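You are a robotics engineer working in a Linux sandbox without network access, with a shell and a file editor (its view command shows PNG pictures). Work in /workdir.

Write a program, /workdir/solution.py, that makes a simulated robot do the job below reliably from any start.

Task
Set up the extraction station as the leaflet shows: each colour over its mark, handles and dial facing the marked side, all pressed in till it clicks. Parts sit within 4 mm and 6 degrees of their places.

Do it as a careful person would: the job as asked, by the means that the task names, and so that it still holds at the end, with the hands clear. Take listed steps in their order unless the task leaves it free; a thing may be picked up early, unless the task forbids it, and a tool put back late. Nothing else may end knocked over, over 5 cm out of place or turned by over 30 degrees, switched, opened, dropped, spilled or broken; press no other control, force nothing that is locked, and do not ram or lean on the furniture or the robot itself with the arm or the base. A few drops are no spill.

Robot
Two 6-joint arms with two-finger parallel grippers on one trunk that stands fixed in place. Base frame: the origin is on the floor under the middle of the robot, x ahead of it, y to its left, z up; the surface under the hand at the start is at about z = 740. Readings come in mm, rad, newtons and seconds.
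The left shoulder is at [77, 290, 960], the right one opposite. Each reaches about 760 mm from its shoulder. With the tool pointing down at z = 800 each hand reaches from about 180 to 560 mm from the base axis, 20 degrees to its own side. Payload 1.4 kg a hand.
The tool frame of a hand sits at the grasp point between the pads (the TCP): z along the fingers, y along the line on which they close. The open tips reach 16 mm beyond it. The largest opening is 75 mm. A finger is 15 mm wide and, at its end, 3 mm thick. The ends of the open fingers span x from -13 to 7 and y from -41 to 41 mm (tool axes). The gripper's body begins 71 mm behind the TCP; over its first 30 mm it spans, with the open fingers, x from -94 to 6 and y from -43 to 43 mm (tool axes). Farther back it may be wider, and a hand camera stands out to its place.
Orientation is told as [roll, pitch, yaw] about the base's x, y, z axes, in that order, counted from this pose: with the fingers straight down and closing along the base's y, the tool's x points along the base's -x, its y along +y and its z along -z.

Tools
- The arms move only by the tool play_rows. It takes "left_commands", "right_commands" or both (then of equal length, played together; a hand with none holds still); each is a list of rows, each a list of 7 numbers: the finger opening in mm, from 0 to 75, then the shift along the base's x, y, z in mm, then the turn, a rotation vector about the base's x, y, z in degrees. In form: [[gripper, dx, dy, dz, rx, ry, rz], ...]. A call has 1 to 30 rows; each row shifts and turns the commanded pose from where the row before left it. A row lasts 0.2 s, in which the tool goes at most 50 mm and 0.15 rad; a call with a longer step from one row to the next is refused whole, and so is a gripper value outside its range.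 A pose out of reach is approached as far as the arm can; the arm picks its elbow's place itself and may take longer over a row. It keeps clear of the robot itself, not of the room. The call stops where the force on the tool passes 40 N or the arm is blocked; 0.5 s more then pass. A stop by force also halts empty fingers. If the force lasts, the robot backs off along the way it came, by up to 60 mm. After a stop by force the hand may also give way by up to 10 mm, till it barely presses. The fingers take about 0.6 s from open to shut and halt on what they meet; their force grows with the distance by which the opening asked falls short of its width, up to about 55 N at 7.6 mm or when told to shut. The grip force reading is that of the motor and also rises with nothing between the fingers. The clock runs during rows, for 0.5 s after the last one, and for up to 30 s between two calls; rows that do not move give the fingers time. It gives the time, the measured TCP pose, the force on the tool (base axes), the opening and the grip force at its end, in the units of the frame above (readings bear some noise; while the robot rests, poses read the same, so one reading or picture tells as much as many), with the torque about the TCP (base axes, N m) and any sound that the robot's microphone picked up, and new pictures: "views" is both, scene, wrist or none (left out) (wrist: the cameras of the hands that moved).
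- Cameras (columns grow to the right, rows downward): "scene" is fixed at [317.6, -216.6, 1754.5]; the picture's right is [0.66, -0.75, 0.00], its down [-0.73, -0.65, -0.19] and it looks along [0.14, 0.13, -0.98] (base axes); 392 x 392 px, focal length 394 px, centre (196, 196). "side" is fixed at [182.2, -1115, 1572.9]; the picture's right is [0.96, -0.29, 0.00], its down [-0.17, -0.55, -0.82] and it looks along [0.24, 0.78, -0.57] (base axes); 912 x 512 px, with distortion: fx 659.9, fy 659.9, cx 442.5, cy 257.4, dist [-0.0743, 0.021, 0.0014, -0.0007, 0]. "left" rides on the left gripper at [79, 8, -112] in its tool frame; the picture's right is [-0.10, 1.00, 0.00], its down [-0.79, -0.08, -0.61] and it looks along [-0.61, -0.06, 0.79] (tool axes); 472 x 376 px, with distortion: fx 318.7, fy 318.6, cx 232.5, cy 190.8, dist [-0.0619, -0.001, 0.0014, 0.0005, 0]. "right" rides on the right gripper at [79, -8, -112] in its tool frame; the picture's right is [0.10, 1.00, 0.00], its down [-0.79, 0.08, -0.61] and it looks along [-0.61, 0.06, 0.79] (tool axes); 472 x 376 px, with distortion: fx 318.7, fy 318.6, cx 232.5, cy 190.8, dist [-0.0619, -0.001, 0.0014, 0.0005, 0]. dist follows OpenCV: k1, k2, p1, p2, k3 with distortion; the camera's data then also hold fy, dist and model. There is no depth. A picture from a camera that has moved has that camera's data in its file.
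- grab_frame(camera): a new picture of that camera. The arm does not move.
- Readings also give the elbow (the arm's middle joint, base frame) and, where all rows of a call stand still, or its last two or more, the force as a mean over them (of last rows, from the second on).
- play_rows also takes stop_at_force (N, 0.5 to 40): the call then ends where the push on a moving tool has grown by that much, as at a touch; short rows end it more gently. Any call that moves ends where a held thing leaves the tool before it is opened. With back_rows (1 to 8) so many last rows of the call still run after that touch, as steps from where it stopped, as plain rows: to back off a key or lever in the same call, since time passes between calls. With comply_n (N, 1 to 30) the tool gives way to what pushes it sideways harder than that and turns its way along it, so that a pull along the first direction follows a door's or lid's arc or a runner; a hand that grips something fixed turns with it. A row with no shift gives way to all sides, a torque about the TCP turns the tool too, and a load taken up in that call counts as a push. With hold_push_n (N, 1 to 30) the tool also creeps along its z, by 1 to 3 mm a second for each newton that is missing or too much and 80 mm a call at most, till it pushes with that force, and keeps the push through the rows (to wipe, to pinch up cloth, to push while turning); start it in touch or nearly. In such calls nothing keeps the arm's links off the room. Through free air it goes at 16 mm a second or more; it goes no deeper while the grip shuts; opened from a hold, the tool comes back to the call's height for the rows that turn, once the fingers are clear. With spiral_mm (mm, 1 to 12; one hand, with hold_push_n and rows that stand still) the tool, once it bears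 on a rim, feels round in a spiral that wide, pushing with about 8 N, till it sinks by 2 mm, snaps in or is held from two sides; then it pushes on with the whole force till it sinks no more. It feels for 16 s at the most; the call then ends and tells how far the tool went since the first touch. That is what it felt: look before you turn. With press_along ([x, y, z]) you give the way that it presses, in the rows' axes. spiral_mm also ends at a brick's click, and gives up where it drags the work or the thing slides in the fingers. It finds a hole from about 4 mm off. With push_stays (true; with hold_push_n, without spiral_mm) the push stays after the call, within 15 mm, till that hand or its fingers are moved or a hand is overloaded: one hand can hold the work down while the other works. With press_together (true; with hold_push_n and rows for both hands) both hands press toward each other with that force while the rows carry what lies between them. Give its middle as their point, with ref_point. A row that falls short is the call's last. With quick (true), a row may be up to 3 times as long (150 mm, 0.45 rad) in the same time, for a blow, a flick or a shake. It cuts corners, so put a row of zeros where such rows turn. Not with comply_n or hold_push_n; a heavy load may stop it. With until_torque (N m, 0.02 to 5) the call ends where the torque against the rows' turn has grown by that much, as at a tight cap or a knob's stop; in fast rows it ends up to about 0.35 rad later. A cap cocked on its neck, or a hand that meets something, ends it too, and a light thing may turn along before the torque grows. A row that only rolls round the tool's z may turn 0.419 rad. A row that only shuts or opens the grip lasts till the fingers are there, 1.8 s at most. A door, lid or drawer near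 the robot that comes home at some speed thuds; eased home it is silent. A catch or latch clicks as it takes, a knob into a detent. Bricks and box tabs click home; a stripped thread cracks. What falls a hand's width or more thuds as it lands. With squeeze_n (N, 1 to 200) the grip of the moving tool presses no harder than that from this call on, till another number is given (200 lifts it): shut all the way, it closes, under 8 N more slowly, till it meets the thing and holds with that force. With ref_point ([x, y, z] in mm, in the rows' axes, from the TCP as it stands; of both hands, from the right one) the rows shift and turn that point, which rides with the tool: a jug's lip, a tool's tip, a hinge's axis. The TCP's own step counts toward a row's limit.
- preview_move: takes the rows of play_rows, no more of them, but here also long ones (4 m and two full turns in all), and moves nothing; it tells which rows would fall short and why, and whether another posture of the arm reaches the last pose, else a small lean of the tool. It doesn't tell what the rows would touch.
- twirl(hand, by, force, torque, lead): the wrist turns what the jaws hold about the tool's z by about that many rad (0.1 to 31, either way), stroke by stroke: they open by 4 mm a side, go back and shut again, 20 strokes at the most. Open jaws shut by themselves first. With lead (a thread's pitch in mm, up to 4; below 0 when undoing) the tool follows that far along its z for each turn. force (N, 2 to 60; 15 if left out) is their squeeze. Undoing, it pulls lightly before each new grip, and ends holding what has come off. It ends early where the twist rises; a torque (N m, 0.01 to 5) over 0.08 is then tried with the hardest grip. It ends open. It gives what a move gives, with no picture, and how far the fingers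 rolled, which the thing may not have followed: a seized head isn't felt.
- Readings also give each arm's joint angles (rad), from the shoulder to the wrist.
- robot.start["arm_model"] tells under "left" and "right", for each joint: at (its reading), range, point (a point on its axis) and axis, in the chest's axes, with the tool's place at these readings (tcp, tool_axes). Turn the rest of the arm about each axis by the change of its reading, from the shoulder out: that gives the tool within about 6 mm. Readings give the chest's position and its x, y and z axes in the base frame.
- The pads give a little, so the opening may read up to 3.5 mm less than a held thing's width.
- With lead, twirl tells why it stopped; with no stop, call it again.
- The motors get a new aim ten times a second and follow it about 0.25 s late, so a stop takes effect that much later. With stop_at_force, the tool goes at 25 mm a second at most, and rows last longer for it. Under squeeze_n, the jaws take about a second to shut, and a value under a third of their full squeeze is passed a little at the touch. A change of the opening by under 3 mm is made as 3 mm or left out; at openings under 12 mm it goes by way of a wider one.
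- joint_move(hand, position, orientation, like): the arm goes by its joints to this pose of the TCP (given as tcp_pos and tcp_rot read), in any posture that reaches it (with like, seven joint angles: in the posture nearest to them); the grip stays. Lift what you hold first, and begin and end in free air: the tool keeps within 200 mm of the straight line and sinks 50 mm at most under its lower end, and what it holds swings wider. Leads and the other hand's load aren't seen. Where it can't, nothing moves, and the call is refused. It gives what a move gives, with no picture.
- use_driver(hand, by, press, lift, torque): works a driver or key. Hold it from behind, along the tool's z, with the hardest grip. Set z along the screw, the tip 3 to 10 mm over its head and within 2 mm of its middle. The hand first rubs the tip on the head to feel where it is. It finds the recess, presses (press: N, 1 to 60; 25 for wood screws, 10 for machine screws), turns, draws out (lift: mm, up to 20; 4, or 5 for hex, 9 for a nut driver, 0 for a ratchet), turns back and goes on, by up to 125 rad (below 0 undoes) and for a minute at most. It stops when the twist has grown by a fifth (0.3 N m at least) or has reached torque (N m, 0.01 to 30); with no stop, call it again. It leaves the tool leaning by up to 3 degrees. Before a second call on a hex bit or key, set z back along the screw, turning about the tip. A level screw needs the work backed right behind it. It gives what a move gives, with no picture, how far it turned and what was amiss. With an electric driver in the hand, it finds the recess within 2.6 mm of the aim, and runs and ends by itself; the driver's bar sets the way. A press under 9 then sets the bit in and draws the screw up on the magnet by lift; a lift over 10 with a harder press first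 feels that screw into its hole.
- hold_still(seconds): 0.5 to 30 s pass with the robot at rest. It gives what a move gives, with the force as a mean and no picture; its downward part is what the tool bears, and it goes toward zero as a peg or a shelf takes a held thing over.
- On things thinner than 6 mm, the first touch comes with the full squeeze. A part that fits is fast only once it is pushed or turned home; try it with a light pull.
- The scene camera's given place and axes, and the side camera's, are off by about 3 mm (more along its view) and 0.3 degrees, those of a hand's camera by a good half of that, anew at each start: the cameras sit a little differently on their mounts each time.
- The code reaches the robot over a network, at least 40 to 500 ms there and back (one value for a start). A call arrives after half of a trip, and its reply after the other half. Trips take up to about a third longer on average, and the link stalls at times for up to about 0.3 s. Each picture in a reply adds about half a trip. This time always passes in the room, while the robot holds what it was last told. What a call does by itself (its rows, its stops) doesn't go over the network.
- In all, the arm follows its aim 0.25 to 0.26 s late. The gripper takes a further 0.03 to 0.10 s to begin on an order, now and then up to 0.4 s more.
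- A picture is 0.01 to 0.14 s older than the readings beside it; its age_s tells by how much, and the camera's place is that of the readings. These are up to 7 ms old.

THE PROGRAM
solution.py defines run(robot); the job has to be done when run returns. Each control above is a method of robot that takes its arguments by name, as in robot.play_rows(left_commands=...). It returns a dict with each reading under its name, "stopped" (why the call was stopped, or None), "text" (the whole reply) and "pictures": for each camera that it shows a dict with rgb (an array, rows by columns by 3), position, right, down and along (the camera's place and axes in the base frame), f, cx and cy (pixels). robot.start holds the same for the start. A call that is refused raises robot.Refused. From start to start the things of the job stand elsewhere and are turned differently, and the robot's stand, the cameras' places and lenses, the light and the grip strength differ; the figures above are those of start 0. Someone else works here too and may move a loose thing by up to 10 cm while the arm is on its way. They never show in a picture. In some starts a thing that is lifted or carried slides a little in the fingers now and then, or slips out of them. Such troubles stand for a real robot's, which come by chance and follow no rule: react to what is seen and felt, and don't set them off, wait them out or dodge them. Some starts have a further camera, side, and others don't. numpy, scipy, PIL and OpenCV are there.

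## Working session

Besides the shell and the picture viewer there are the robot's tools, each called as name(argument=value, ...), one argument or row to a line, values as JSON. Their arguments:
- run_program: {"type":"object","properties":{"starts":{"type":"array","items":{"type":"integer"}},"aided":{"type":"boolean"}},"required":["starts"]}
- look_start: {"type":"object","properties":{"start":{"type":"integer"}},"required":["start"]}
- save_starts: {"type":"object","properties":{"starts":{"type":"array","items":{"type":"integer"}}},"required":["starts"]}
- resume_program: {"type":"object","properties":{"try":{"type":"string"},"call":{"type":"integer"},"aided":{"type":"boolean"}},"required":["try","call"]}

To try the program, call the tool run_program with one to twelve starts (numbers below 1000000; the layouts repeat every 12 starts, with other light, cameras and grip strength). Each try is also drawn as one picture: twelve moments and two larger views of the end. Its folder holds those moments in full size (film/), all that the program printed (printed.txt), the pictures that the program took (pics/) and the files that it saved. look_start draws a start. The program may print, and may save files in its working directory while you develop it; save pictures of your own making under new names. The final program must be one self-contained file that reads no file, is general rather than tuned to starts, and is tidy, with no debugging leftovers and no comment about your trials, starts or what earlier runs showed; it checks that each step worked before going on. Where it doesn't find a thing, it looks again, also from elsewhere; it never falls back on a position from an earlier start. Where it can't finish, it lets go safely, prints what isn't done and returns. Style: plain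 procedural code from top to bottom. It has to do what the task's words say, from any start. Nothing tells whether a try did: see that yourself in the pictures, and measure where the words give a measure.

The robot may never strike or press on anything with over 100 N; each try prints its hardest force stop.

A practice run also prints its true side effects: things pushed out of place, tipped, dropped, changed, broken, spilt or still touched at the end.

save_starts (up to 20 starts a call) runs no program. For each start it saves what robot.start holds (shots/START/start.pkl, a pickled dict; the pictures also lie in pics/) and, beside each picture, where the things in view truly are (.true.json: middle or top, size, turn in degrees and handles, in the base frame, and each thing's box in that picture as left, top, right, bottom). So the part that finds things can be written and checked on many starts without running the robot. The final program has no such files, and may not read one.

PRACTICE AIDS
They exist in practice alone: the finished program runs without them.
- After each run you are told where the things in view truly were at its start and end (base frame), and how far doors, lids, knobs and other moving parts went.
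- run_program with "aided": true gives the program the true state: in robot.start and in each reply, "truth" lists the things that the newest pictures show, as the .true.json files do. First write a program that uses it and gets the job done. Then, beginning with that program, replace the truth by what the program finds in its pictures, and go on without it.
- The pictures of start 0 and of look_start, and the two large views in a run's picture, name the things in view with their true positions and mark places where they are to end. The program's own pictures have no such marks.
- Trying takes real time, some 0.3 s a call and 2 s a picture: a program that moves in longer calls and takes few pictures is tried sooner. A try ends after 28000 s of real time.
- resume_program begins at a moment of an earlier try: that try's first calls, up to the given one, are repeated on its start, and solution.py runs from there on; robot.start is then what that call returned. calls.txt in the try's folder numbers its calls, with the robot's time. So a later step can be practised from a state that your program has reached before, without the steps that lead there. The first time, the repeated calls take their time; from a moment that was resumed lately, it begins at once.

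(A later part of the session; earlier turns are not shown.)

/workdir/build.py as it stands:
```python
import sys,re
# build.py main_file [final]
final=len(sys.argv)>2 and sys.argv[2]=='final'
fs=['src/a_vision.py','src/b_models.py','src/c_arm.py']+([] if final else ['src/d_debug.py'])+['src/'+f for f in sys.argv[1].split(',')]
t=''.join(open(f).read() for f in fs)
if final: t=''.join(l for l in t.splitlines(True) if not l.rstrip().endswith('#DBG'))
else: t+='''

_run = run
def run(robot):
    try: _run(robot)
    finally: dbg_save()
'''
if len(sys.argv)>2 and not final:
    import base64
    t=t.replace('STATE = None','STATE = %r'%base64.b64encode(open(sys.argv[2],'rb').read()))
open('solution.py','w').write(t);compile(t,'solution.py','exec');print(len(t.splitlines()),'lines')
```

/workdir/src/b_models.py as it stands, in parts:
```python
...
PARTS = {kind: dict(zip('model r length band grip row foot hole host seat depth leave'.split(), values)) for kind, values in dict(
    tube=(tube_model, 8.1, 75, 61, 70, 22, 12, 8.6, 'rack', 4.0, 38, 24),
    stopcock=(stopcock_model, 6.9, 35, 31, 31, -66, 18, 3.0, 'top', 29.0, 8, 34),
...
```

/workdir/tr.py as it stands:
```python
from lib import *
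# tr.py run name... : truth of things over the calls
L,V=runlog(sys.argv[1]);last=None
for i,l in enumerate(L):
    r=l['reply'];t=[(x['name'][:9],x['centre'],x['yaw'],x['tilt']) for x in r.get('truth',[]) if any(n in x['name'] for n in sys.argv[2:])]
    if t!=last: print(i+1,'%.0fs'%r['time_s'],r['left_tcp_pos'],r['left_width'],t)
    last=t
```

```bash
cd /workdir; cut -c1-180 runs/015_start0/printed.txt | head -120; OMP_NUM_THREADS=1 python3 tr.py 15 'rack' 'yellow frac' | cut -c1-200 | sed -n '20,40p'
```

```text
[3 3s]   see #0 stand [511.3  92.5 731.3] rpy [ -2.9  -2.3 -94.1] 0.93 519
[3 3s] tube [(np.float32(1.4862244), (2, 1, 0)), (np.float32(3.0), (2, 0, 1))]
[3 3s] stopcock [(np.float32(1.4827728), (0, 2, 1)), (np.float32(3.0), (1, 2, 0))]
[3 3s] cartridge [(np.float32(1.4964725), (2, 0, 1)), (np.float32(3.0), (2, 1, 0))]
[3 3s]   see #1 rack [ 423.9 -408.2  736.7] rpy [  2.1   0.1 -88.1] 0.93 257
[3 3s]   see #2 tank [ 524.6 -150.9  736.2] rpy [  -1.5    0.2 -118.4] 0.89 119
[3 3s]   no top in #3
[4 7s]   no top in #4
[5 10s]   see #5 top [ 574.5 -390.3  741. ] rpy [  0.6  -0.5 -96.9] 1.00 283
[5 10s] ===== survey calls so far 11
[6 13s]   see #6 tank [ 523.7 -141.7  740.2] rpy [   0.1    0.3 -118.4] 0.89 163
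[6 13s] approach tank pitch 10.00 off [-5.2 11.5  1.9  0.  -0.2  0. ]
[7 16s]   at grasp [ 1.4 -0.6  1.9]
[8 17s] tank grip 5.90 [([513.0, -146.0, 786.0], -114.0, 0)] goal [ 325. -100.] lift 30
[9 23s] tank down 5.90 [([311.0, -110.0, 788.0], -132.0, 1)] [ 4.9  4.2 -3.   0.9 -0.2  0.4]
[13 28s] tank left [([310.0, -111.0, 786.0], -132.0, 0)]
[14 31s]   see #7 tank [311.4 -96.3 733.7] rpy [  -1.3   -0.1 -131.1] 0.82 168
[15 34s]   see #8 rack [ 424.9 -409.5  736.8] rpy [ -0.4  -1.7 -87.8] 0.97 271
[15 34s] approach rack pitch 0.00 off [ 9.9  2.8  3.3 -1.7  0.3  0.2]
[16 37s]   at grasp [-0.  -0.8  1.6]
[17 38s] body grip 58.80 [([427.0, -404.0, 780.0], -84.0, 0)]
[19 44s]   see #9 rack [ 316.4 -101.7  865.6] rpy [  -0.2   -0.4 -130.7] 0.98 217
[19 44s] held [-1.5 -1.5 -3.   0.3  0.  -0.3]
[20 46s] settle right [-0.5 -0.9  0.5] [-0.2  0.2 -0.1] sag [-0.6  0.3 -1.3  3.6  0.4 -0.1]
[20 46s]   see #10 tank [315.9 -99.  738. ] rpy [   0.3    0.1 -130.9] 0.79 164
[20 46s]   see #10 rack [317.2 -98.3 845.3] rpy [   1.5   -1.4 -126.4] 0.83 230
[20 46s] rel [ -1.7   1.2 107.3] [ 1.2 -1.5  4.5] [([316.0, -102.0, 889.0], -127.0, 2)] [([310.0, -111.0, 786.0], -132.0, 0)]
[20 46s]   see #11 rack [ 316.6 -101.1  847. ] rpy [   1.    -1.5 -131. ] 0.99 220
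[20 46s] held [ 0.1  0.  -0.  -0.   0.2 -0. ]
[21 48s] settle right [ 0.9 -0.   1.5] [-0.2 -0.3 -0. ] sag [-0.  -0.3 -4.   5.7  2.9  0.5]
[21 48s]   see #12 tank [314.5 -98.5 737.2] rpy [  -0.1    0.  -130.9] 0.80 165
[21 48s]   see #12 rack [313.  -97.9 833.6] rpy [  -0.3    0.1 -130.7] 0.87 244
[21 48s] rel [ 0.4 -1.6 96.3] [-0.3  0.1  0.2] [([313.0, -104.0, 878.0], -132.0, 0)] [([310.0, -111.0, 786.0], -132.0, 0)]
[23 54s] down [ 1.5  0.4  2.1  0.2 -0.   0.4]
[23 54s]   see #13 tank [314.9 -99.  737.7] rpy [   0.4    0.1 -130.7] 0.70 146
[23 54s]   see #13 rack [ 313.2 -100.2  741.9] rpy [   0.7   -0.4 -131.6] 0.86 243
[23 54s] rel [ 2.  -0.4  4.3] [ 0.3 -0.5 -0.8] [([314.0, -105.0, 786.0], -132.0, 0)] [([310.0, -111.0, 786.0], -132.0, 0)]
[27 61s] ===== rack calls so far 41
[28 64s]   see #14 stand [527.8  91.3 737.3] rpy [  1.3  -1.2 -94.4] 0.92 219
[28 64s] approach stand pitch 20.00 off [ -1.6  -6.3 -18.4  -0.3   0.5  -0.7]
[29 65s]   see #15 stand [523.4  91.1 737.7] rpy [ -0.1  -0.2 -94.7] 0.94 259
[29 65s] approach stand pitch 20.00 off [-0.9 -2.8  1.8 -0.2 -0.1 -0.5]
[30 68s]   at grasp [1.3 1.  0.8]
[31 69s] part grip blue tube 14.40 [([551.0, 132.0, 790.0], -96.0, 0)]
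[31 69s]   see #16 stand [523.5  91.8 737.5] rpy [  0.1   0.2 -94.8] 0.90 269
[31 69s]   see #16 ('tube', 2) [549.  133.5 749.5] rpy [ -0.2   1.  -94.7] 1.00 21
[31 69s]   held [-0.9 -0.9 -1.6  0.1 -0.8  0.2] middle -0.90 0.00
[33 75s]   see #17 ('tube', 2) [226.  -88.3 859.4] rpy [  -0.7   -0.2 -130.9] 0.42 8
[33 75s]    follow [ 0.1 -0.2  0.1 -0.1 -0.1  0. ] 14.40 [([228.0, -96.0, 896.0], -133.0, 2)]
[33 75s]   see #17 rack [308.1 -89.8 744.4] rpy [  -2.8    0.3 -130.3] 0.94 222
[34 78s]   see #18 ('tube', 2) [ 284.5 -131.6  801.4] rpy [  -0.2    0.1 -130.5] 0.41 7
[34 78s]    follow [-0.  -0.2  0.  -0.2 -0.   0. ] 14.40 [([284.0, -138.0, 837.0], -133.0, 0)]
[34 78s]   see #18 rack [313.8 -98.5 747.5] rpy [   0.3   -0.2 -130. ] 0.98 238
[34 78s]   hover off [-1.9 -2.7 -5.4 -0.6 -0.2  0.4]
[35 80s] settle left [1.1 1.1 0.7] [ 0.1 -0.3  0.1] sag [-0.6 -2.2  2.5 -1.1  2.6 -0.8]
[35 80s]   see #19 ('tube', 2) [ 280.9 -135.9  795.5] rpy [  -0.2   -0.3 -130.1] 0.37 7
[35 80s]    follow [-0.  -0.1  0.  -0.1 -0.   0. ] 14.40 [([282.0, -141.0, 831.0], -132.0, 1)]
[35 80s]   see #19 rack [311.7 -99.  747.8] rpy [   0.     0.1 -130.3] 0.98 235
[35 80s]   hover off [-1.  -0.1  0.9  0.1 -0.4 -0.2]
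[36 84s]   down [-0.9  0.3  0.4 -0.1 -0.   0.1] [([281.0, -140.0, 788.0], -132.0, 1)]
[37 85s]   push 3 [-0.7  0.8 -0.2  0.1 -0.2  0.1] [([281.0, -140.0, 787.0], -132.0, 1)]  [0.1, 0.5, 5.9]
[38 86s]   push 6 [-1.   1.1 -0.9  0.3 -0.2  0.3] [([281.0, -140.0, 787.0], -132.0, 1)]  [-1.3, 1.6, 8.7]
[42 92s]   done blue tube [([283.0, -139.0, 787.0], -133.0, 0)] [([315.0, -103.0, 786.0], -132.0, 0)]
[42 92s] ===== tube2 calls so far 62
[43 95s]   see #20 stand [526.9  92.6 734.9] rpy [  1.8  -1.4 -94.7] 0.93 149
[43 95s] approach stand pitch 30.00 off [-1.   1.8 -0.5 -1.4 -1.5 -0.5]
[44 98s]   at grasp [1.1 0.6 0.7]
[45 99s] part grip yellow tube 14.40 [([541.0, 46.0, 790.0], -97.0, 1)]
[45 99s]   see #21 stand [522.3  93.6 736.9] rpy [ -0.   -0.1 -95. ] 0.89 238
[45 99s]   see #21 ('tube', 1) [540.4  47.8 748.7] rpy [  0.   -0.8 -95. ] 0.74 14
[45 99s]   held [ 0.2 -0.1 -3.4  0.1  0.4  0.5] middle 0.21 -0.63
[47 105s]   see #22 ('tube', 1) [256.4 -54.2 860.3] rpy [  -0.3    0.  -130. ] 0.42 8
[47 105s]    follow [ 0.2 -0.1  0.  -0.  -0.  -0. ] 14.40 [([258.0, -59.0, 899.0], -132.0, 2)]
[47 105s]   see #22 rack [310.8 -92.8 741.9] rpy [  -2.4    0.1 -130.4] 0.94 223
[48 107s]   see #23 ('tube', 1) [317.6 -96.5 799.1] rpy [  -0.    -0.2 -130.5] 0.66 13
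[48 107s]    follow [ 0.6 -0.1 -0.  -0.1 -0.2  0. ] 14.40 [([317.0, -101.0, 837.0], -132.0, 1)]
[48 107s]   see #23 rack [316.9 -99.1 744.8] rpy [   0.4   -0.2 -130.3] 0.95 238
[48 107s]   hover off [-1.1 -1.8 -5.9 -0.4 -0.3  0.1]
[49 109s] settle left [ 0.3 -0.2  1.7] [ 0.2 -0.1 -0.2] sag [-0.5 -2.2 -1.4  3.4  2.8 -3. ]
[49 109s]   see #24 ('tube', 1) [315.2 -98.2 790.6] rpy [   0.    -0.4 -130.1] 0.65 12
[49 109s]    follow [ 0.2  0.  -0.   0.  -0.2 -0. ] 14.40 [([317.0, -102.0, 830.0], -132.0, 0)]
[49 109s]   see #24 rack [314.  -99.2 744.6] rpy [   0.1    0.1 -130.5] 0.93 231
[49 109s]   hover off [-2.4 -1.3  1.6  0.4 -0.3 -0.4]
[50 111s] settle left [ 0.8 -0.4  1.5] [-0.2 -0.3 -0.1] sag [-0.7 -4.  -1.   1.9  3.3 -4.6]
[50 111s]   see #25 ('tube', 1) [312.5 -98.5 791.7] rpy [  -0.4   -0.2 -130.5] 0.65 12
[50 111s]    follow [ 0.  -0.1  0.  -0.1 -0.1  0. ] 14.40 [([314.0, -102.0, 830.0], -132.0, 1)]
[50 111s]   see #25 rack [314.3 -99.4 744.8] rpy [   0.1   -0.  -130.5] 0.94 231
[50 111s]   hover off [ 1.2 -0.5  1.7 -0.2 -0.4 -0.1]
[51 115s]   down [ 0.5 -0.4  0.6 -0.1 -0.2  0. ] [([316.0, -103.0, 788.0], -132.0, 1)]
[52 116s]   push 3 [-0.5 -0.5  0.1  0.1 -0.3  0. ] [([316.0, -104.0, 787.0], -132.0, 1)]  [-0.4, 0.5, 5.0]
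[53 117s]   push 6 [-0.2  0.1 -0.6  0.2 -0.2  0.1] [([316.0, -104.0, 787.0], -132.0, 1)]  [-0.3, -1.1, 9.9]
[57 124s]   done yellow tube [([311.0, -19.0, 902.0], -134.0, 28)] [([312.0, -19.0, 901.0], -133.0, 27)]
[57 124s] ===== tube1 calls so far 83
[58 126s]   no stand in #26
[59 132s]   no stand in #27
[60 136s]   no stand in #28
[61 142s]   see #29 stand [520.5 108.6 742.8] rpy [  0.2   0.  -94.1] 0.83 310
[61 142s] approach stand pitch 25.00 off [ 260.8   44.4 -108.6  -10.6  -18.5   50.6]
[62 145s]   no stand in #30
[63 150s]    ! None ["left hand out of reach, approached as far as the arm can: row 3 (row 3: the arm can't take that pose from this posture; short by 17.0 mm and 0.0 rad)"]
[63 150s]   no stand in #31
[64 153s]    ! None ["left hand out of reach, approached as far as the arm can: row 1 (row 1: the arm can't take that pose from this posture; short by 17.0 mm and 0.0 rad)"]
[64 153s]   no stand in #32
[65 157s]    ! None ["left hand out of reach, approached as far as the arm can: row 1 (row 1: the arm can't take that pose from this posture; short by 19.0 mm and 0.017 rad)"]
[65 157s]   no stand in #33
[66 161s]    ! None ['left hand out of reach, approached as far as the arm can: row 1 (row 1: joint 4 at its end (1 is at the shoulder); short by 22.0 mm and 0.017 rad)']
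[66 161s]   no stand in #34
[67 165s]    ! None ["left hand out of reach, approached as far as the arm can: row 1 (row 1: the arm can't take that pose from this posture; short by 24.0 mm and 0.017 rad)"]
[67 165s]   no stand in #35
Traceback (most recent call last):
  File "solution.py", line 1132, in run
    try: _run(robot)
         ~~~~^^^^^^^
  File "solution.py", line 1125, in run
    fit_part(part)
    ~~~~~~~~^^^^^^
55 120s [314.7, -99.9, 816.3] 22.2 [('collectin', [315.0, -104.0, 786.0], -132.0, 0), ('yellow fr', [316.0, -104.0, 788.0], -134.0, 0)]
56 122s [314.8, -98.6, 856.5] 22.2 [('collectin', [315.0, -103.0, 825.0], -132.0, 0), ('yellow fr', [315.0, -104.0, 827.0], -134.0, 0)]
57 124s [299.3, -2.5, 926.2] 22.6 [('collectin', [312.0, -19.0, 901.0], -133.0, 27), ('yellow fr', [311.0, -19.0, 902.0], -134.0, 28)]
58 126s [545.8, 94.4, 893.7] 23.3 [('collectin', [561.0, 87.0, 869.0], -97.0, 23), ('yellow fr', [560.0, 87.0, 871.0], -98.0, 24)]
59 132s [339.1, 121.5, 958.0] 23.3 [('collectin', [347.0, 118.0, 926.0], -103.0, 3), ('yellow fr', [347.0, 118.0, 927.0], -104.0, 3)]
60 136s [430.6, 134.0, 947.6] 23.3 [('collectin', [440.0, 128.0, 918.0], -103.0, 10), ('yellow fr', [439.0, 128.0, 920.0], -104.0, 11)]
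61 142s [280.8, 62.5, 977.6] 23.3 [('collectin', [284.0, 52.0, 944.0], -148.0, 2), ('yellow fr', [284.0, 52.0, 946.0], -148.0, 2)]
62 145s [546.8, 107.8, 896.8] 23.3 [('collectin', [560.0, 101.0, 870.0], -97.0, 18), ('yellow fr', [559.0, 101.0, 871.0], -96.0, 19)]
63 150s [547.4, 109.6, 944.3] 23.3 [('collectin', [563.0, 101.0, 922.0], -96.0, 18), ('yellow fr', [562.0, 101.0, 923.0], -95.0, 19)]
64 153s [545.1, 110.7, 942.2] 23.3 [('collectin', [558.0, 103.0, 914.0], -96.0, 16), ('yellow fr', [557.0, 104.0, 915.0], -95.0, 17)]
65 157s [543.1, 111.0, 941.1] 23.3 [('collectin', [556.0, 105.0, 913.0], -96.0, 15), ('yellow fr', [555.0, 105.0, 914.0], -95.0, 17)]
66 161s [540.1, 112.0, 939.2] 23.7 [('collectin', [552.0, 106.0, 910.0], -96.0, 14), ('yellow fr', [551.0, 107.0, 911.0], -95.0, 16)]
67 165s [539.1, 113.3, 941.1] 23.7 [('collectin', [551.0, 107.0, 911.0], -96.0, 14), ('yellow fr', [550.0, 107.0, 913.0], -95.0, 15)]
```

```bash
cd /workdir
sed -i "s/tube=(tube_model, 8.1, 75, 61, 70, 22, 12, 8.6, 'rack', 4.0, 38, 24)/tube=(tube_model, 8.1, 75, 61, 73, 22, 12, 8.6, 'rack', 4.0, 38, 20)/" src/b_models.py && python3 build.py e_steps.py
```

```text
1133 lines
```

run_program(
  starts=[0,2,3],
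  aided=true,
)

```text
start 0: the program crashed; ended at 491 s after 368 calls; force stops 0; side effects: sp cartridge yellow on the floor; sp tap yellow is still touched; sp gauge is still touched; sp tap blue is still touched; picture: runs/016_start0/film.png
truly, at the start (base frame, mm): vacuum tank middle [514.0, -146.0, 786.0], turned -114.0 degrees; collecting rack middle [426.0, -401.0, 780.0], turned -84.0 degrees; tank top middle [576.0, -376.0, 758.0], turned -93.0 degrees; red fraction tube middle [546.0, 90.0, 789.0], turned -96.0 degrees; yellow fraction tube middle [541.0, 46.0, 789.0], turned -96.0 degrees; blue fraction tube middle [551.0, 133.0, 789.0], turned -96.0 degrees; vacuum gauge middle [589.0, 85.0, 788.0], turned -96.0 degrees; red stopcock middle [449.0, 56.0, 775.0], turned -96.0 degrees; red sorbent cartridge middle [497.0, 51.0, 777.0], turned -96.0 degrees; yellow stopcock middle [459.0, 144.0, 775.0], turned -96.0 degrees; yellow sorbent cartridge middle [502.0, 95.0, 777.0], turned -96.0 degrees; blue stopcock middle [454.0, 100.0, 775.0], turned -96.0 degrees; blue sorbent cartridge middle [507.0, 138.0, 777.0], turned -96.0 degrees; knurled ring nut middle [440.0, 219.0, 765.0], turned -90.0 degrees; stator middle [430.0, 297.0, 751.0], turned -90.0 degrees; cartridge stand middle [524.0, 92.0, 753.0], turned -96.0 degrees
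truly, at the end (base frame, mm): vacuum tank middle [304.0, -119.0, 788.0], turned -131.0 degrees; collecting rack middle [308.0, -113.0, 788.0], turned -131.0 degrees; tank top middle [309.0, -115.0, 841.0], turned -131.0 degrees; red fraction tube middle [339.0, -77.0, 791.0], turned -131.0 degrees; yellow fraction tube middle [308.0, -114.0, 790.0], turned -132.0 degrees; blue fraction tube middle [276.0, -150.0, 788.0], turned -131.0 degrees; vacuum gauge middle [274.0, -106.0, 864.0], turned -133.0 degrees; red stopcock middle [336.0, -77.0, 871.0], turned -129.0 degrees; red sorbent cartridge middle [339.0, -82.0, 916.0], turned -131.0 degrees; yellow stopcock middle [305.0, -113.0, 869.0], turned -131.0 degrees; yellow sorbent cartridge middle [891.0, -587.0, 8.0], turned 173.0 degrees; blue stopcock middle [273.0, -149.0, 867.0], turned -131.0 degrees; blue sorbent cartridge middle [240.0, -299.0, 748.0], turned 0.0 degrees; cartridge stand middle [524.0, 96.0, 753.0], turned -98.0 degrees; knurled ring nut middle [440.0, 219.0, 765.0], turned -90.0 degrees
254 485s] settle left [-39.5 -87.7 -32.1] [-20.2  -0.7  -4.6] sag [ 30.   30.   30.  -30.  -30.   20.1]
[255 486s]    ! None ["left hand out of reach, approached as far as the arm can: row 1 (row 1: the arm would meet the robot's body; short by 48.0 mm and 0.105 rad)"]
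[255 486s]   down [41.9 85.7 47.1 20.2  0.7  4.6] [([274.0, -106.0, 864.0], -133.0, 42)]
[256 487s]    ! None ["left hand out of reach, approached as far as the arm can: row 1 (row 1: the arm would meet the robot's body; short by 8.0 mm and 0.017 rad)"]
[256 487s]   push 5 [41.9 85.7 47.  20.2  0.7  4.6] [([274.0, -106.0, 864.0], -133.0, 42)] [([304.0, -118.0, 788.0], -131.0, 2)] [2.4, 17.4, 28.1]
[257 488s]    ! None ["left hand out of reach, approached as far as the arm can: row 1 (row 1: the arm would meet the robot's body; short by 8.0 mm and 0.017 rad)"]
[257 488s]   push 10 [41.9 85.6 47.  20.2  0.7  4.6] [([274.0, -106.0, 864.0], -133.0, 42)] [([304.0, -119.0, 788.0], -131.0, 2)] [1.7, 16.6, 28.8]
[258 488s]    ! None ["left hand out of reach, approached as far as the arm can: row 1 (row 1: the arm would meet the robot's body; short by 8.0 mm and 0.0 rad)"]
[258 488s]   push 13 [41.9 85.5 47.  20.2  0.7  4.6] [([274.0, -106.0, 864.0], -133.0, 42)] [([304.0, -119.0, 788.0], -131.0, 2)] [1.6, 17.9, 29.5]
[259 489s]    ! None ["left hand out of reach, approached as far as the arm can: row 1 (row 1: the arm would meet the robot's body; short by 8.0 mm and 0.0 rad)"]
[259 489s]   push 16 [41.9 85.5 47.  20.2  0.7  4.6] [([274.0, -106.0, 864.0], -133.0, 42)] [([304.0, -119.0, 788.0], -131.0, 2)] [1.9, 18.1, 28.8]
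[260 490s]    ! None ["left hand out of reach, approached as far as the arm can: row 1 (row 1: the arm would meet the robot's body; short by 7.0 mm and 0.017 rad)"]
[261 491s]    ! None ["left hand out of reach, approached as far as the arm can: row 1 (row 1: the arm would meet the robot's body; short by 36.0 mm and 0.052 rad)"]
Traceback (most recent call last):
  File "solution.py", line 1132, in run
    try: _run(robot)
         ~~~~^^^^^^^
  File "solution.py", line 1125, in run
    fit_part(part)
    ~~~~~~~~^^^^^^
  File "solution.py", line 1109, in fit_part
    raise Trouble('the %s does not go home' % label(part))
<run_path>.Trouble: the gauge does not go home

start 2: the program crashed; ended at 60 s after 30 calls; force stops 0; side effects: sp rack is still touched; picture: runs/016_start2/film.png
truly, at the start (base frame, mm): vacuum tank middle [593.0, -121.0, 786.0], turned -111.0 degrees; collecting rack middle [462.0, -369.0, 780.0], turned -65.0 degrees; tank top middle [674.0, -367.0, 758.0], turned -90.0 degrees; red fraction tube middle [495.0, 103.0, 789.0], turned -84.0 degrees; yellow fraction tube middle [500.0, 59.0, 789.0], turned -84.0 degrees; blue fraction tube middle [491.0, 147.0, 789.0], turned -84.0 degrees; vacuum gauge middle [539.0, 107.0, 788.0], turned -84.0 degrees; red stopcock middle [408.0, 50.0, 775.0], turned -84.0 degrees; red sorbent cartridge middle [456.0, 55.0, 777.0], turned -84.0 degrees; yellow stopcock middle [399.0, 137.0, 775.0], turned -84.0 degrees; yellow sorbent cartridge middle [451.0, 98.0, 777.0], turned -84.0 degrees; blue stopcock middle [403.0, 93.0, 775.0], turned -84.0 degrees; blue sorbent cartridge middle [447.0, 142.0, 777.0], turned -84.0 degrees; cartridge stand middle [473.0, 101.0, 753.0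], turned -84.0 degrees; knurled ring nut middle [490.0, 219.0, 765.0], turned -90.0 degrees; stator middle [480.0, 297.0, 751.0], turned -90.0 degrees
truly, at the end (base frame, mm): vacuum tank middle [309.0, -240.0, 786.0], turned -135.0 degrees; collecting rack middle [307.0, -134.0, 880.0], turned -141.0 degrees; tank top middle [674.0, -367.0, 758.0], turned -90.0 degrees; red fraction tube middle [495.0, 103.0, 789.0], turned -84.0 degrees; yellow fraction tube middle [500.0, 59.0, 789.0], turned -84.0 degrees; blue fraction tube middle [491.0, 147.0, 789.0], turned -84.0 degrees; vacuum gauge middle [539.0, 107.0, 788.0], turned -84.0 degrees; red stopcock middle [408.0, 50.0, 775.0], turned -84.0 degrees; red sorbent cartridge middle [456.0, 55.0, 777.0], turned -84.0 degrees; yellow stopcock middle [399.0, 137.0, 775.0], turned -84.0 degrees; yellow sorbent cartridge middle [451.0, 98.0, 777.0], turned -84.0 degrees; blue stopcock middle [403.0, 93.0, 775.0], turned -84.0 degrees; blue sorbent cartridge middle [447.0, 142.0, 777.0], turned -84.0 degrees; cartridge stand middle [473.0, 101.0, 753.0], turned -84.0 degrees; knurled ring nut middle [490.0, 219.0, 765.0], turned -90.0 degrees
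[3 4s]   see #0 stand [458.8 109.8 725.5] rpy [ -4.3   2.4 -87.3] 0.91 502
[3 4s] tube [(np.float32(1.2915845), (2, 1, 0)), (np.float32(3.0), (2, 0, 1))]
[3 4s] stopcock [(np.float32(1.3122771), (0, 2, 1)), (np.float32(3.0), (1, 2, 0))]
[3 4s] cartridge [(np.float32(1.2811607), (2, 0, 1)), (np.float32(3.0), (2, 1, 0))]
[3 4s]   see #1 rack [ 471.4 -374.9  739.6] rpy [  0.7  -2.6 -64.4] 0.92 236
[3 4s]   see #2 tank [ 592.9 -107.8  732.6] rpy [  -1.6   -0.4 -110.2] 0.92 92
[3 4s]   no top in #3
[4 12s]   see #4 top [ 681.5 -360.2  740.2] rpy [  0.9  -0.4 -89.5] 0.96 137
[4 12s] ===== survey calls so far 9
[5 17s]   see #5 tank [ 596.4 -106.3  741.2] rpy [  -0.7    0.4 -109.9] 0.93 179
[5 17s] approach tank pitch 15.00 off [-1.4 -0.7  1.1  0.4  0.9  0.5]
[6 20s]   at grasp [-0.1 -2.1 -0.6]
[7 22s] tank grip 5.90 [([593.0, -121.0, 786.0], -111.0, 0)] goal [ 320. -130.] lift 30
[9 31s] tank down 5.90 [([305.0, -144.0, 789.0], -136.0, 2)] [ 4.9  4.2 -4.8  0.8 -0.5  0.1]
[13 38s] tank left [([304.0, -145.0, 786.0], -137.0, 0)]
[14 41s]   see #6 tank [ 322.3 -125.7  730.7] rpy [   0.8    3.5 -139.6] 0.83 179
[15 45s]   see #7 rack [ 462.1 -368.1  738.7] rpy [ -0.3   0.1 -63.6] 0.96 274
[15 45s] approach rack pitch 0.00 off [-2.4 -0.4  7.4 -0.1  0.1  0.7]
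[16 49s]   at grasp [-0.3 -1.   0.5]
[17 50s] body grip 58.80 [([462.0, -368.0, 780.0], -65.0, 0)]
[19 56s]   see #8 rack [ 313.4 -128.6  856.4] rpy [  -0.7    0.2 -139.5] 1.00 220
[19 56s] held [-0.6  1.8 -2.   0.2  0.4 -0.3]
[20 59s] settle right [-0.8 -0.5  1.3] [-0.2  0.1  0.2] sag [ 0.7 -1.2 -1.4  3.8  1.4 -0.7]
[20 59s]   see #9 tank [ 308.8 -229.4  729.2] rpy [  -0.3   -0.5 -138.4] 0.70 153
[20 59s]   no rack in #9
Traceback (most recent call last):
  File "solution.py", line 1132, in run
    try: _run(robot)
         ~~~~^^^^^^^
  File "solution.py", line 1121, in run
    fit_body(step)
    ~~~~~~~~^^^^^^
  File "solution.py", line 988, in fit_body
    seen = seen_in_tank(name, spec['seat'] + gap)
  File "solution.py", line 966, in seen_in_tank
    raise Trouble('the %s cannot be made out over the tank' % name)
<run_path>.Trouble: the rack cannot be made out over the tank

start 3: the program crashed; ended at 281 s after 205 calls; force stops 0; side effects: sp lid is still touched; picture: runs/016_start3/film.png
truly, at the start (base frame, mm): vacuum tank middle [528.0, -139.0, 786.0], turned -70.0 degrees; collecting rack middle [438.0, -379.0, 780.0], turned -95.0 degrees; tank top middle [628.0, -372.0, 758.0], turned -76.0 degrees; red fraction tube middle [515.0, 99.0, 789.0], turned -85.0 degrees; yellow fraction tube middle [519.0, 55.0, 789.0], turned -85.0 degrees; blue fraction tube middle [511.0, 143.0, 789.0], turned -85.0 degrees; vacuum gauge middle [559.0, 103.0, 788.0], turned -85.0 degrees; red stopcock middle [427.0, 47.0, 775.0], turned -85.0 degrees; red sorbent cartridge middle [475.0, 51.0, 777.0], turned -85.0 degrees; yellow stopcock middle [419.0, 135.0, 775.0], turned -85.0 degrees; yellow sorbent cartridge middle [471.0, 95.0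, 777.0], turned -85.0 degrees; blue stopcock middle [423.0, 91.0, 775.0], turned -85.0 degrees; blue sorbent cartridge middle [467.0, 139.0, 777.0], turned -85.0 degrees; knurled ring nut middle [440.0, 219.0, 765.0], turned -90.0 degrees; stator middle [430.0, 297.0, 751.0], turned -90.0 degrees; cartridge stand middle [493.0, 97.0, 753.0], turned -85.0 degrees
truly, at the end (base frame, mm): vacuum tank middle [302.0, -137.0, 786.0], turned -134.0 degrees; collecting rack middle [307.0, -130.0, 786.0], turned -134.0 degrees; tank top middle [307.0, -126.0, 864.0], turned -133.0 degrees; red fraction tube middle [341.0, -96.0, 787.0], turned -134.0 degrees; yellow fraction tube middle [307.0, -129.0, 787.0], turned -134.0 degrees; blue fraction tube middle [273.0, -164.0, 787.0], turned -135.0 degrees; vacuum gauge middle [559.0, 103.0, 788.0], turned -85.0 degrees; red stopcock middle [427.0, 47.0, 775.0], turned -85.0 degrees; red sorbent cartridge middle [475.0, 51.0, 777.0], turned -85.0 degrees; yellow stopcock middle [419.0, 135.0, 775.0], turned -85.0 degrees; yellow sorbent cartridge middle [471.0, 95.0, 777.0], turned -85.0 degrees; blue stopcock middle [423.0, 91.0, 775.0], turned -85.0 degrees; blue sorbent cartridge middle [467.0, 139.0, 777.0], turned -85.0 degrees; cartridge stand middle [493.0, 97.0, 753.0], turned -85.0 degrees; knurled ring nut middle [440.0, 219.0, 765.0], turned -90.0 degrees; stator middle [430.0, 297.0, 751.0], turned -90.0 degrees
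17 264s]   see #72 top [ 300.1 -139.1  834.8] rpy [  -0.2   -0.1 -135. ] 0.95 179
[117 264s] rel [-0.1 -1.3 89.4] [ 0.1 -0.1  0.5] [([304.0, -127.0, 850.0], -133.0, 1)] [([302.0, -137.0, 786.0], -134.0, 0)]
[118 265s]   see #73 top [ 307.6 -132.1  847.7] rpy [   0.2   -0.2 -133.1] 0.99 103
[118 265s] held [-0.   0.   0.  -0.1 -0.1  0. ]
[119 267s] settle right [-0.8  0.3 -0.7] [ 0.2 -0.1 -0.3] sag [ 3.3 -5.9  8.1 -5.3 -1.4  1.4]
[119 267s]   see #74 tank [ 301.2 -140.6  746.6] rpy [   0.     0.  -135.4] 0.82 154
[119 267s]   see #74 top [ 302.1 -141.1  844.8] rpy [   0.6   -0.3 -135.3] 0.94 172
[119 267s] rel [-0.3  1.  98.2] [ 0.5 -0.3  0.1] [([305.0, -128.0, 859.0], -132.0, 1)] [([302.0, -137.0, 786.0], -134.0, 0)]
[121 271s] down [-0.5 -0.7 -7.9  0.2  0.2  0.1]
[121 271s]   see #75 tank [ 301.3 -140.8  746.2] rpy [   0.    -0.  -135.4] 0.80 150
[121 271s]   see #75 top [ 300.5 -140.3  835.6] rpy [   0.1    0.  -135.1] 0.95 181
[121 271s] rel [ 0.3 -1.  89.4] [0.1 0.  0.4] [([304.0, -128.0, 850.0], -133.0, 1)] [([302.0, -137.0, 786.0], -134.0, 0)]
[122 273s]   see #76 top [ 309.4 -129.5  849.8] rpy [   0.1    0.2 -132.5] 1.00 103
[122 273s] held [-0.1  0.   0.  -0.  -0.1 -0. ]
[123 275s] settle right [-0.5  0.4 -0.9] [0.1 0.  0.2] sag [ 4.  -6.3 10.3 -7.6 -2.2  0.3]
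[123 275s]   see #77 tank [ 301.4 -140.9  746.1] rpy [   0.    -0.  -135.5] 0.80 151
[123 275s]   see #77 top [ 301.  -139.7  846.1] rpy [  -0.2    0.3 -134.9] 0.92 174
[123 275s] rel [ -0.5  -1.1 100. ] [-0.2  0.3  0.6] [([305.0, -128.0, 860.0], -133.0, 1)] [([302.0, -137.0, 786.0], -134.0, 0)]
[125 279s] down [-3.  -1.2 -6.2  0.2  0.7  0.2]
[125 279s]   see #78 tank [ 301.4 -140.2  746.1] rpy [  -0.2    0.1 -135.3] 0.79 150
[125 279s]   see #78 top [ 304.7 -141.5  832.5] rpy [   0.8    0.4 -135.8] 0.94 171
[125 279s] rel [-1.6  3.  86.3] [ 1.   0.3 -0.4] [([308.0, -129.0, 847.0], -133.0, 1)] [([302.0, -137.0, 786.0], -134.0, 0)]
Traceback (most recent call last):
  File "solution.py", line 1132, in run
    try: _run(robot)
         ~~~~^^^^^^^
  File "solution.py", line 1121, in run
    fit_body(step)
    ~~~~~~~~^^^^^^
  File "solution.py", line 1006, in fit_body
    raise Trouble('the %s does not go into the tank' % name)
<run_path>.Trouble: the top does not go into the tank
```

```bash
cd /workdir
grep -v "see #\|settle\|follow" runs/016_start0/printed.txt | cut -c1-190 | sed -n '22,175p'
```

```text
[28 65s] approach stand pitch 20.00 off [ -1.   -6.6 -19.1  -0.5   0.2  -0.6]
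[29 67s] approach stand pitch 20.00 off [-1.3 -2.   1.4  0.   0.3 -0.6]
[30 70s]   at grasp [ 0.5  1.8 -0.4]
[31 71s] part grip blue tube 14.40 [([551.0, 133.0, 790.0], -97.0, 0)]
[31 71s]   held [-0.8 -0.1 -2.4 -0.1 -0.6  0.3] middle -0.83 0.00
[34 79s]   hover off [-1.  -1.9 -6.8 -0.6 -0.4  0.5]
[35 81s]   hover off [-1.3  0.   0.6  0.1 -0.5 -0.2]
[36 85s]   down [-1.4 -0.4  0.4 -0.   0.   0.1] [([282.0, -140.0, 788.0], -132.0, 1)]
[37 86s]   push 3 [-1.   0.4 -0.4  0.1 -0.1  0.2] [([282.0, -140.0, 787.0], -132.0, 1)]  [-0.7, 1.1, 4.8]
[38 87s]   push 6 [-1.2  0.6 -0.9  0.2 -0.   0.1] [([282.0, -140.0, 787.0], -131.0, 1)]  [-0.9, 2.8, 8.1]
[42 94s]   done blue tube [([283.0, -139.0, 787.0], -131.0, 0)] [([315.0, -103.0, 786.0], -132.0, 0)]
[42 94s] ===== tube2 calls so far 62
[43 96s] approach stand pitch 30.00 off [-2.3  2.6 -1.7 -1.5 -1.7  0. ]
[44 99s]   at grasp [0.9 0.4 0.3]
[45 100s] part grip yellow tube 14.40 [([541.0, 47.0, 790.0], -97.0, 0)]
[45 100s]   held [ 0.1 -0.5 -2.8  0.1  0.2  0.6] middle 0.08 -0.58
[48 108s]   hover off [-2.4 -2.5 -6.2 -0.6 -0.5  0.2]
[49 110s]   hover off [-2.1 -0.9  1.6 -0.1 -0.5 -0.5]
[50 112s]   hover off [ 0.4 -0.6 -0.1  0.2 -0.3 -0.1]
[51 116s]   down [-1.1 -1.1  1.   0.1 -0.1 -0.2] [([314.0, -103.0, 788.0], -132.0, 1)]
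[52 117s]   push 3 [-1.4 -0.9  0.5  0.2 -0.1 -0. ] [([314.0, -103.0, 788.0], -132.0, 1)]  [1.6, 1.2, 5.7]
[53 118s]   push 6 [-0.8 -0.  -0.7  0.3  0.   0.1] [([314.0, -103.0, 787.0], -132.0, 1)]  [-3.0, 5.2, 8.0]
[57 125s]   done yellow tube [([314.0, -105.0, 787.0], -133.0, 0)] [([314.0, -104.0, 786.0], -132.0, 0)]
[57 125s] ===== tube1 calls so far 83
[58 127s] approach stand pitch 25.00 off [-0.2 -2.  -2.4 -1.1 -0.7 -0.3]
[59 130s]   at grasp [ 0.7  1.1 -0.4]
[60 131s] part grip red tube 14.40 [([546.0, 91.0, 790.0], -96.0, 0)]
[60 131s]   held [ 0.2  0.6 -0.5  0.1  0.8  0.5] middle 0.17 -0.53
[63 139s]   hover off [-2.5 -2.  -6.8 -0.7 -0.   0.3]
[64 141s]   hover off [-1.1 -1.8  0.2  0.2 -0.1 -0. ]
[65 143s]   hover off [ 0.4  0.6  1.  -0.1 -0.1 -0.2]
[66 147s]   down [-0.5 -0.2  0.7  0.  -0.1  0.1] [([346.0, -68.0, 788.0], -132.0, 2)]
[67 148s]   push 3 [-0.7 -0.1  0.3  0.1 -0.2  0.2] [([346.0, -68.0, 788.0], -132.0, 2)]  [1.1, -2.2, 5.8]
[68 149s]   push 6 [-0.4  0.6 -0.4  0.1 -0.1  0.2] [([346.0, -68.0, 788.0], -132.0, 2)]  [-0.6, 0.8, 7.6]
[72 155s]   done red tube [([345.0, -69.0, 787.0], -132.0, 0)] [([314.0, -104.0, 786.0], -132.0, 0)]
[72 155s] ===== tube0 calls so far 104
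[74 160s] approach top pitch 15.00 off [ 5.  11.1 -1.1 -0.7  0.   0.3]
[75 161s] approach top pitch 15.00 off [ 1.7 -0.3 -0.1 -0.2 -0.6 -0. ]
[76 164s]   at grasp [-0.1  0.2 -3. ]
[77 167s] drawn [([482.0, -335.0, 758.0], -106.0, 0)] [ 3.4  0.5 -1.9 -0.1 -1.   0. ]
[79 174s] approach top pitch 0.00 off [-3.7  4.  -1.5 -0.8  0.4 -0.3]
[80 176s]   at grasp [ 0.7 -0.6  0. ]
[81 177s] body grip 25.90 [([482.0, -335.0, 759.0], -106.0, 0)]
[83 183s] held [ 0.3 -1.5 -0.8  0.6  0.5 -0.1]
[84 185s] rel [ -4.8   1.5 108. ] [ 0.8 -0.2  5.1] [([319.0, -100.0, 866.0], -126.0, 1)] [([310.0, -110.0, 786.0], -132.0, 0)]
[84 185s] held [ 0. -0. -0.  0.  0. -0.]
[85 187s] rel [-0.6 -0.2 98.5] [-0.2 -0.1 -0.2] [([315.0, -103.0, 857.0], -131.0, 1)] [([310.0, -110.0, 786.0], -132.0, 0)]
[87 191s] down [-0.5  0.1  0.8 -0.1  0.1  0.4]
[87 191s] rel [ 0.3 -0.7 80.9] [-0.  -0.2  0. ] [([314.0, -104.0, 839.0], -132.0, 1)] [([310.0, -110.0, 786.0], -132.0, 0)]
[91 198s] ===== top calls so far 133
[92 200s] approach stand pitch 15.00 off [-3.3 -0.1  0.4 -0.8 -0.4  0.1]
[93 203s]   at grasp [-0.4  0.1 -0.1]
[94 204s] part grip blue stopcock 12.90 [([454.0, 102.0, 776.0], -97.0, 0)]
[94 204s]   held [-0.3  0.9 -1.   0.2 -1.2 -0.1] middle -0.30 -0.41
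[97 212s]   hover off [ -2.2  -1.8 -14.   -0.2  -0.1   0.5]
[98 213s]   hover off [-2.6 -2.   1.7 -0.1 -0.1 -0.6]
[99 215s]   hover off [ 0.4  0.1  0.1 -0.2  0.4 -0.3]
[100 218s]   down [ 0.3 -0.2  1.  -0.2 -0.2 -0.1] [([279.0, -137.0, 868.0], -133.0, 1)]
[101 219s]   push 5 [-0.1  0.   0.2 -0.1 -0.3 -0. ] [([279.0, -137.0, 868.0], -133.0, 1)]  [3.2, -5.7, 5.4]
[102 220s]   push 10 [-0.3  0.1 -0.7  0.2 -0.6  0. ] [([279.0, -137.0, 868.0], -133.0, 1)]  [1.4, -1.8, 8.4]
[103 221s]   push 13 [ 0.1  0.6 -1.7  0.4 -0.6 -0. ] [([279.0, -137.0, 867.0], -133.0, 1)]  [-3.9, 6.3, 9.7]
[104 222s]   push 16 [ 0.6  0.9 -2.4  0.6 -0.6  0.2] [([279.0, -137.0, 867.0], -133.0, 1)]  [-2.8, 6.3, 12.9]
[105 223s]    ! None ['heard: snap']
[105 223s]   push 19 [ 1.   1.1 -3.7  0.9 -0.5  0.2] [([279.0, -137.0, 867.0], -133.0, 1)]  [-1.6, 2.8, 16.8]
[109 231s]   done blue stopcock [([279.0, -137.0, 867.0], -133.0, 0)] [([315.0, -104.0, 838.0], -131.0, 0)]
[109 231s] ===== stopcock2 calls so far 157
[110 233s] approach stand pitch 15.00 off [ 0.5 -3.3 -2.9 -1.1 -0.8 -0.6]
[111 236s]   at grasp [-0.6  0.4 -1. ]
[112 237s] part grip yellow stopcock 12.90 [([459.0, 146.0, 776.0], -98.0, 1)]
[112 237s]   held [-0.1  0.9  0.2  0.4 -0.3  0.8] middle -0.06 -0.61
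[115 244s]   hover off [ -3.2  -2.4 -18.4   1.1   0.9   0.3]
[116 246s]   hover off [-2.3 -0.2 -1.2  0.  -0.9  0.3]
[117 248s]   hover off [ 0.8  0.5  0.1  0.7  0.7 -0. ]
[118 251s]   down [ 0.  -0.6  1.3 -0.1 -0.   0.1] [([311.0, -101.0, 868.0], -132.0, 0)]
[119 252s]   push 5 [ 0.   0.1  0.5  0.  -0.1  0.1] [([311.0, -101.0, 868.0], -132.0, 0)]  [1.2, -0.8, 6.4]
[120 254s]   push 10 [-0.2 -0.2 -0.8  0.4 -0.1  0.1] [([311.0, -101.0, 868.0], -132.0, 0)]  [-2.6, 4.2, 10.2]
[121 255s]    ! None ['heard: snap']
[121 255s]   push 13 [-0.2 -0.  -2.2  0.5 -0.3 -0. ] [([311.0, -101.0, 867.0], -132.0, 0)]  [-2.7, 4.0, 15.4]
[125 261s]   done yellow stopcock [([311.0, -101.0, 867.0], -132.0, 0)] [([315.0, -104.0, 838.0], -131.0, 0)]
[125 261s] ===== stopcock1 calls so far 179
[126 263s] approach stand pitch 15.00 off [-6.2 -0.9 -1.  -0.7 -0.7 -0.6]
[127 264s] approach stand pitch 15.00 off [-0.1 -3.4  3.7 -0.7 -0.7 -0.6]
[128 267s]   at grasp [ 0.2 -0.7 -0.3]
[129 268s] part grip red stopcock 12.90 [([449.0, 59.0, 776.0], -97.0, 0)]
[129 268s]   held [-0.1  0.3  0.3 -0.1 -0.5  0.6] middle -0.11 -0.65
[132 274s]   hover off [ -2.7  -3.1 -17.    0.7   0.5   0.7]
[133 276s]   hover off [-2.1 -2.8 -0.6  0.5 -0.1  0.4]
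[134 278s]   hover off [ 0.4  0.5 -0.3  0.  -0.2 -0.2]
[135 281s]   down [ 0.3 -0.6  1.  -0.  -0.2  0.2] [([343.0, -65.0, 868.0], -130.0, 0)]
[136 282s]   push 5 [ 0.4 -0.5  0.2  0.2 -0.3  0. ] [([343.0, -65.0, 868.0], -130.0, 0)]  [0.5, 0.1, 6.4]
[137 284s]   push 10 [ 0.6  0.1 -0.8  0.4 -0.4  0.1] [([343.0, -65.0, 868.0], -130.0, 0)]  [-3.4, 4.3, 10.3]
[138 285s]    ! None ['heard: snap']
[138 285s]   push 13 [ 0.4 -0.1 -2.4  0.8 -0.3  0.1] [([343.0, -65.0, 867.0], -130.0, 0)]  [-0.9, 2.0, 15.2]
[142 291s]   done red stopcock [([343.0, -65.0, 867.0], -130.0, 0)] [([315.0, -104.0, 838.0], -131.0, 0)]
[142 291s] ===== stopcock0 calls so far 203
[143 294s] approach stand pitch 20.00 off [ 3.4 -1.6 -3.2 -1.  -0.9 -0.5]
[144 296s]   at grasp [ 0.7 -0.5 -0.5]
[145 298s] part grip blue cartridge 13.70 [([508.0, 142.0, 777.0], -98.0, 0)]
[145 298s]   held [ 0.3 -0.5 -2.5 -0.1 -0.1  0.6] middle 0.30 -0.73
[148 305s]   hover off [-1.6 -3.1 -8.4 -0.4  0.1  0.5]
[149 307s]   hover off [-1.4 -1.1  2.7 -0.4 -0.6  0.1]
[150 309s]   hover off [-0.2  0.5  1.2  0.   0.3  0.1]
[151 312s]   down [ 0.1  0.5  7.2 -0.4 -0.4  0.2] [([282.0, -140.0, 916.0], -131.0, 1)]
[152 313s]   push 5 [-0.3  0.6  5.5 -0.2 -0.4  0.2] [([282.0, -140.0, 915.0], -131.0, 1)]  [0.3, 0.0, 3.1]
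[153 314s]   push 10 [-0.1  1.   3.8  0.2 -0.5  0.1] [([282.0, -140.0, 915.0], -131.0, 0)]  [-1.6, 1.5, 8.3]
[154 315s]   push 13 [ 0.3  1.   1.5  0.6 -0.3  0.2] [([283.0, -140.0, 913.0], -131.0, 0)]  [-0.2, 2.1, 9.2]
[155 316s]    ! None ['heard: snap']
[155 316s]   push 16 [-0.1  0.7 -3.   1.1 -0.3  0.3] [([283.0, -140.0, 909.0], -131.0, 1)]  [-0.8, 0.4, 14.4]
[159 324s]   done blue cartridge [([283.0, -140.0, 909.0], -131.0, 0)] [([315.0, -104.0, 838.0], -132.0, 0)]
[159 324s] ===== cartridge2 calls so far 226
[160 326s] approach stand pitch 15.00 off [-3.  -1.4 -0.3 -1.  -0.7 -0.8]
[161 328s]   at grasp [-1.1  0.8 -1.3]
[162 330s] part grip yellow cartridge 13.70 [([502.0, 99.0, 777.0], -98.0, 0)]
[162 330s]   held [0.  2.3 0.5 0.5 0.4 0.5] middle 0.02 -0.52
[165 337s]   hover off [-0.7 -2.9 -8.7  0.1  0.9  0.3]
[166 339s]   hover off [-3.1 -1.2  1.2 -0.1 -0.2 -0.3]
[167 341s]   hover off [-0.4  1.2 -1.   0.4  0.2 -0. ]
[168 344s]   down [-0.   0.7  7.3 -0.5 -0.3 -0.1] [([315.0, -104.0, 916.0], -132.0, 0)]
[169 345s]   push 5 [-0.3  1.   6.3 -0.3 -0.6  0.1] [([314.0, -104.0, 916.0], -131.0, 0)]  [1.0, -1.3, 4.7]
[170 346s]   push 10 [-0.3  1.   3.8  0.  -0.7  0.1] [([314.0, -104.0, 914.0], -131.0, 0)]  [1.9, -2.8, 10.5]
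[171 347s]   push 13 [-0.   0.9  2.4  0.2 -0.5  0.1] [([314.0, -104.0, 913.0], -131.0, 0)]  [1.0, -0.8, 11.9]
[172 348s]    ! None ['heard: snap']
[172 348s]   push 16 [-0.1  0.7 -2.1  0.9 -0.4  0.2] [([315.0, -104.0, 909.0], -131.0, 1)]  [0.4, -0.6, 13.7]
[176 355s]   done yellow cartridge [([315.0, -104.0, 909.0], -131.0, 0)] [([315.0, -104.0, 838.0], -132.0, 0)]
[176 355s] ===== cartridge1 calls so far 249
[177 357s] approach stand pitch 15.00 off [-3.3 -1.5 -0.4 -0.9 -0.8 -0.4]
[178 360s]   at grasp [ 0.5 -0.1 -0.7]
[179 361s] part grip red cartridge 13.70 [([496.0, 56.0, 777.0], -98.0, 0)]
[179 361s]   held [-0.2  0.9 -0.5  0.2  0.1  0.7] middle -0.20 -0.51
[182 368s]   hover off [ 0.4 -2.7 -8.1 -0.1  0.3  0.4]
[183 370s]   hover off [-1.3 -2.   1.1 -0.6 -0.6 -0.1]
[184 372s]   hover off [-0.4 -0.3 -0.  -0.1  0.2  0.1]
[185 375s]   down [-0.1  1.   7.  -0.3 -0.2  0.2] [([346.0, -68.0, 916.0], -131.0, 1)]
[186 376s]   push 5 [-0.5  1.4  6.  -0.2 -0.4  0.2] [([346.0, -68.0, 916.0], -131.0, 1)]  [0.9, -0.8, 3.8]
[187 377s]   push 10 [ 0.2  2.2  3.8  0.2 -0.4  0.3] [([346.0, -68.0, 915.0], -131.0, 1)]  [-5.8, 6.4, 6.2]
[188 378s]   push 13 [-0.5  1.3  2.2  0.5 -0.3  0.2] [([346.0, -68.0, 913.0], -131.0, 1)]  [0.3, 1.0, 10.4]
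[189 379s]    ! None ['heard: snap']
[189 379s]   push 16 [-0.5  1.1 -2.4  0.8 -0.1  0.2] [([346.0, -68.0, 909.0], -131.0, 0)]  [0.4, -0.4, 12.8]
[193 386s]   done red cartridge [([347.0, -68.0, 909.0], -131.0, 0)] [([315.0, -104.0, 838.0], -132.0, 0)]
[193 386s] ===== cartridge0 calls so far 272
[194 389s] approach stand pitch 30.00 off [-0.4 -5.8 -4.8 -1.3 -1.4 -1.5]
[195 390s] approach stand pitch 30.00 off [ 0.  -4.6  4.9 -0.6 -0.6 -0. ]
[196 392s]   at grasp [-0.2  0.2 -3.4]
[197 394s] part grip gauge 38.90 [([589.0, 86.0, 789.0], -98.0, 2)]
[197 394s]   held [-0.2 -1.3  1.7  0.7 -1.8 -0.1] middle -0.10 -0.65
[200 403s]   hover off [  0.2  -3.8 -20.8  -0.5   0.    0. ]
[201 405s]   hover off [-2.3 -2.6  0.2 -0.3  0.  -0.5]
[202 407s]   hover off [-0.8 -0.7  0.  -0.1  0.1 -0.4]
[203 410s]   down [-0.4  0.4  3.1 -0.1  0.1 -0.3] [([240.0, -188.0, 816.0], -133.0, 1)]
[204 412s]   push 5 [-0.3  1.2  0.6  0.5 -0.5 -0.1] [([240.0, -188.0, 815.0], -133.0, 1)] [([310.0, -110.0, 786.0], -132.0, 0)] [-0.6, 2.1, 7.0]
[205 413s]    ! None ["left hand out of reach, approached as far as the arm can: row 2 (row 2: the arm would meet the robot's body; short by 6.0 mm and 0.017 rad)"]
[205 413s]   push 10 [-0.2  1.3  0.2  0.6 -0.5 -0.2] [([240.0, -188.0, 815.0], -133.0, 1)] [([310.0, -110.0, 786.0], -132.0, 0)] [-1.7, 5.2, 7.2]
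[206 413s]    ! None ["left hand out of reach, approached as far as the arm can: row 1 (row 1: the arm would meet the robot's body; short by 7.0 mm and 0.017 rad)"]
[206 413s]   push 13 [-0.2  1.3  0.2  0.6 -0.5 -0.2] [([240.0, -188.0, 815.0], -133.0, 1)] [([310.0, -110.0, 786.0], -132.0, 0)] [-1.4, 4.8, 6.5]
```

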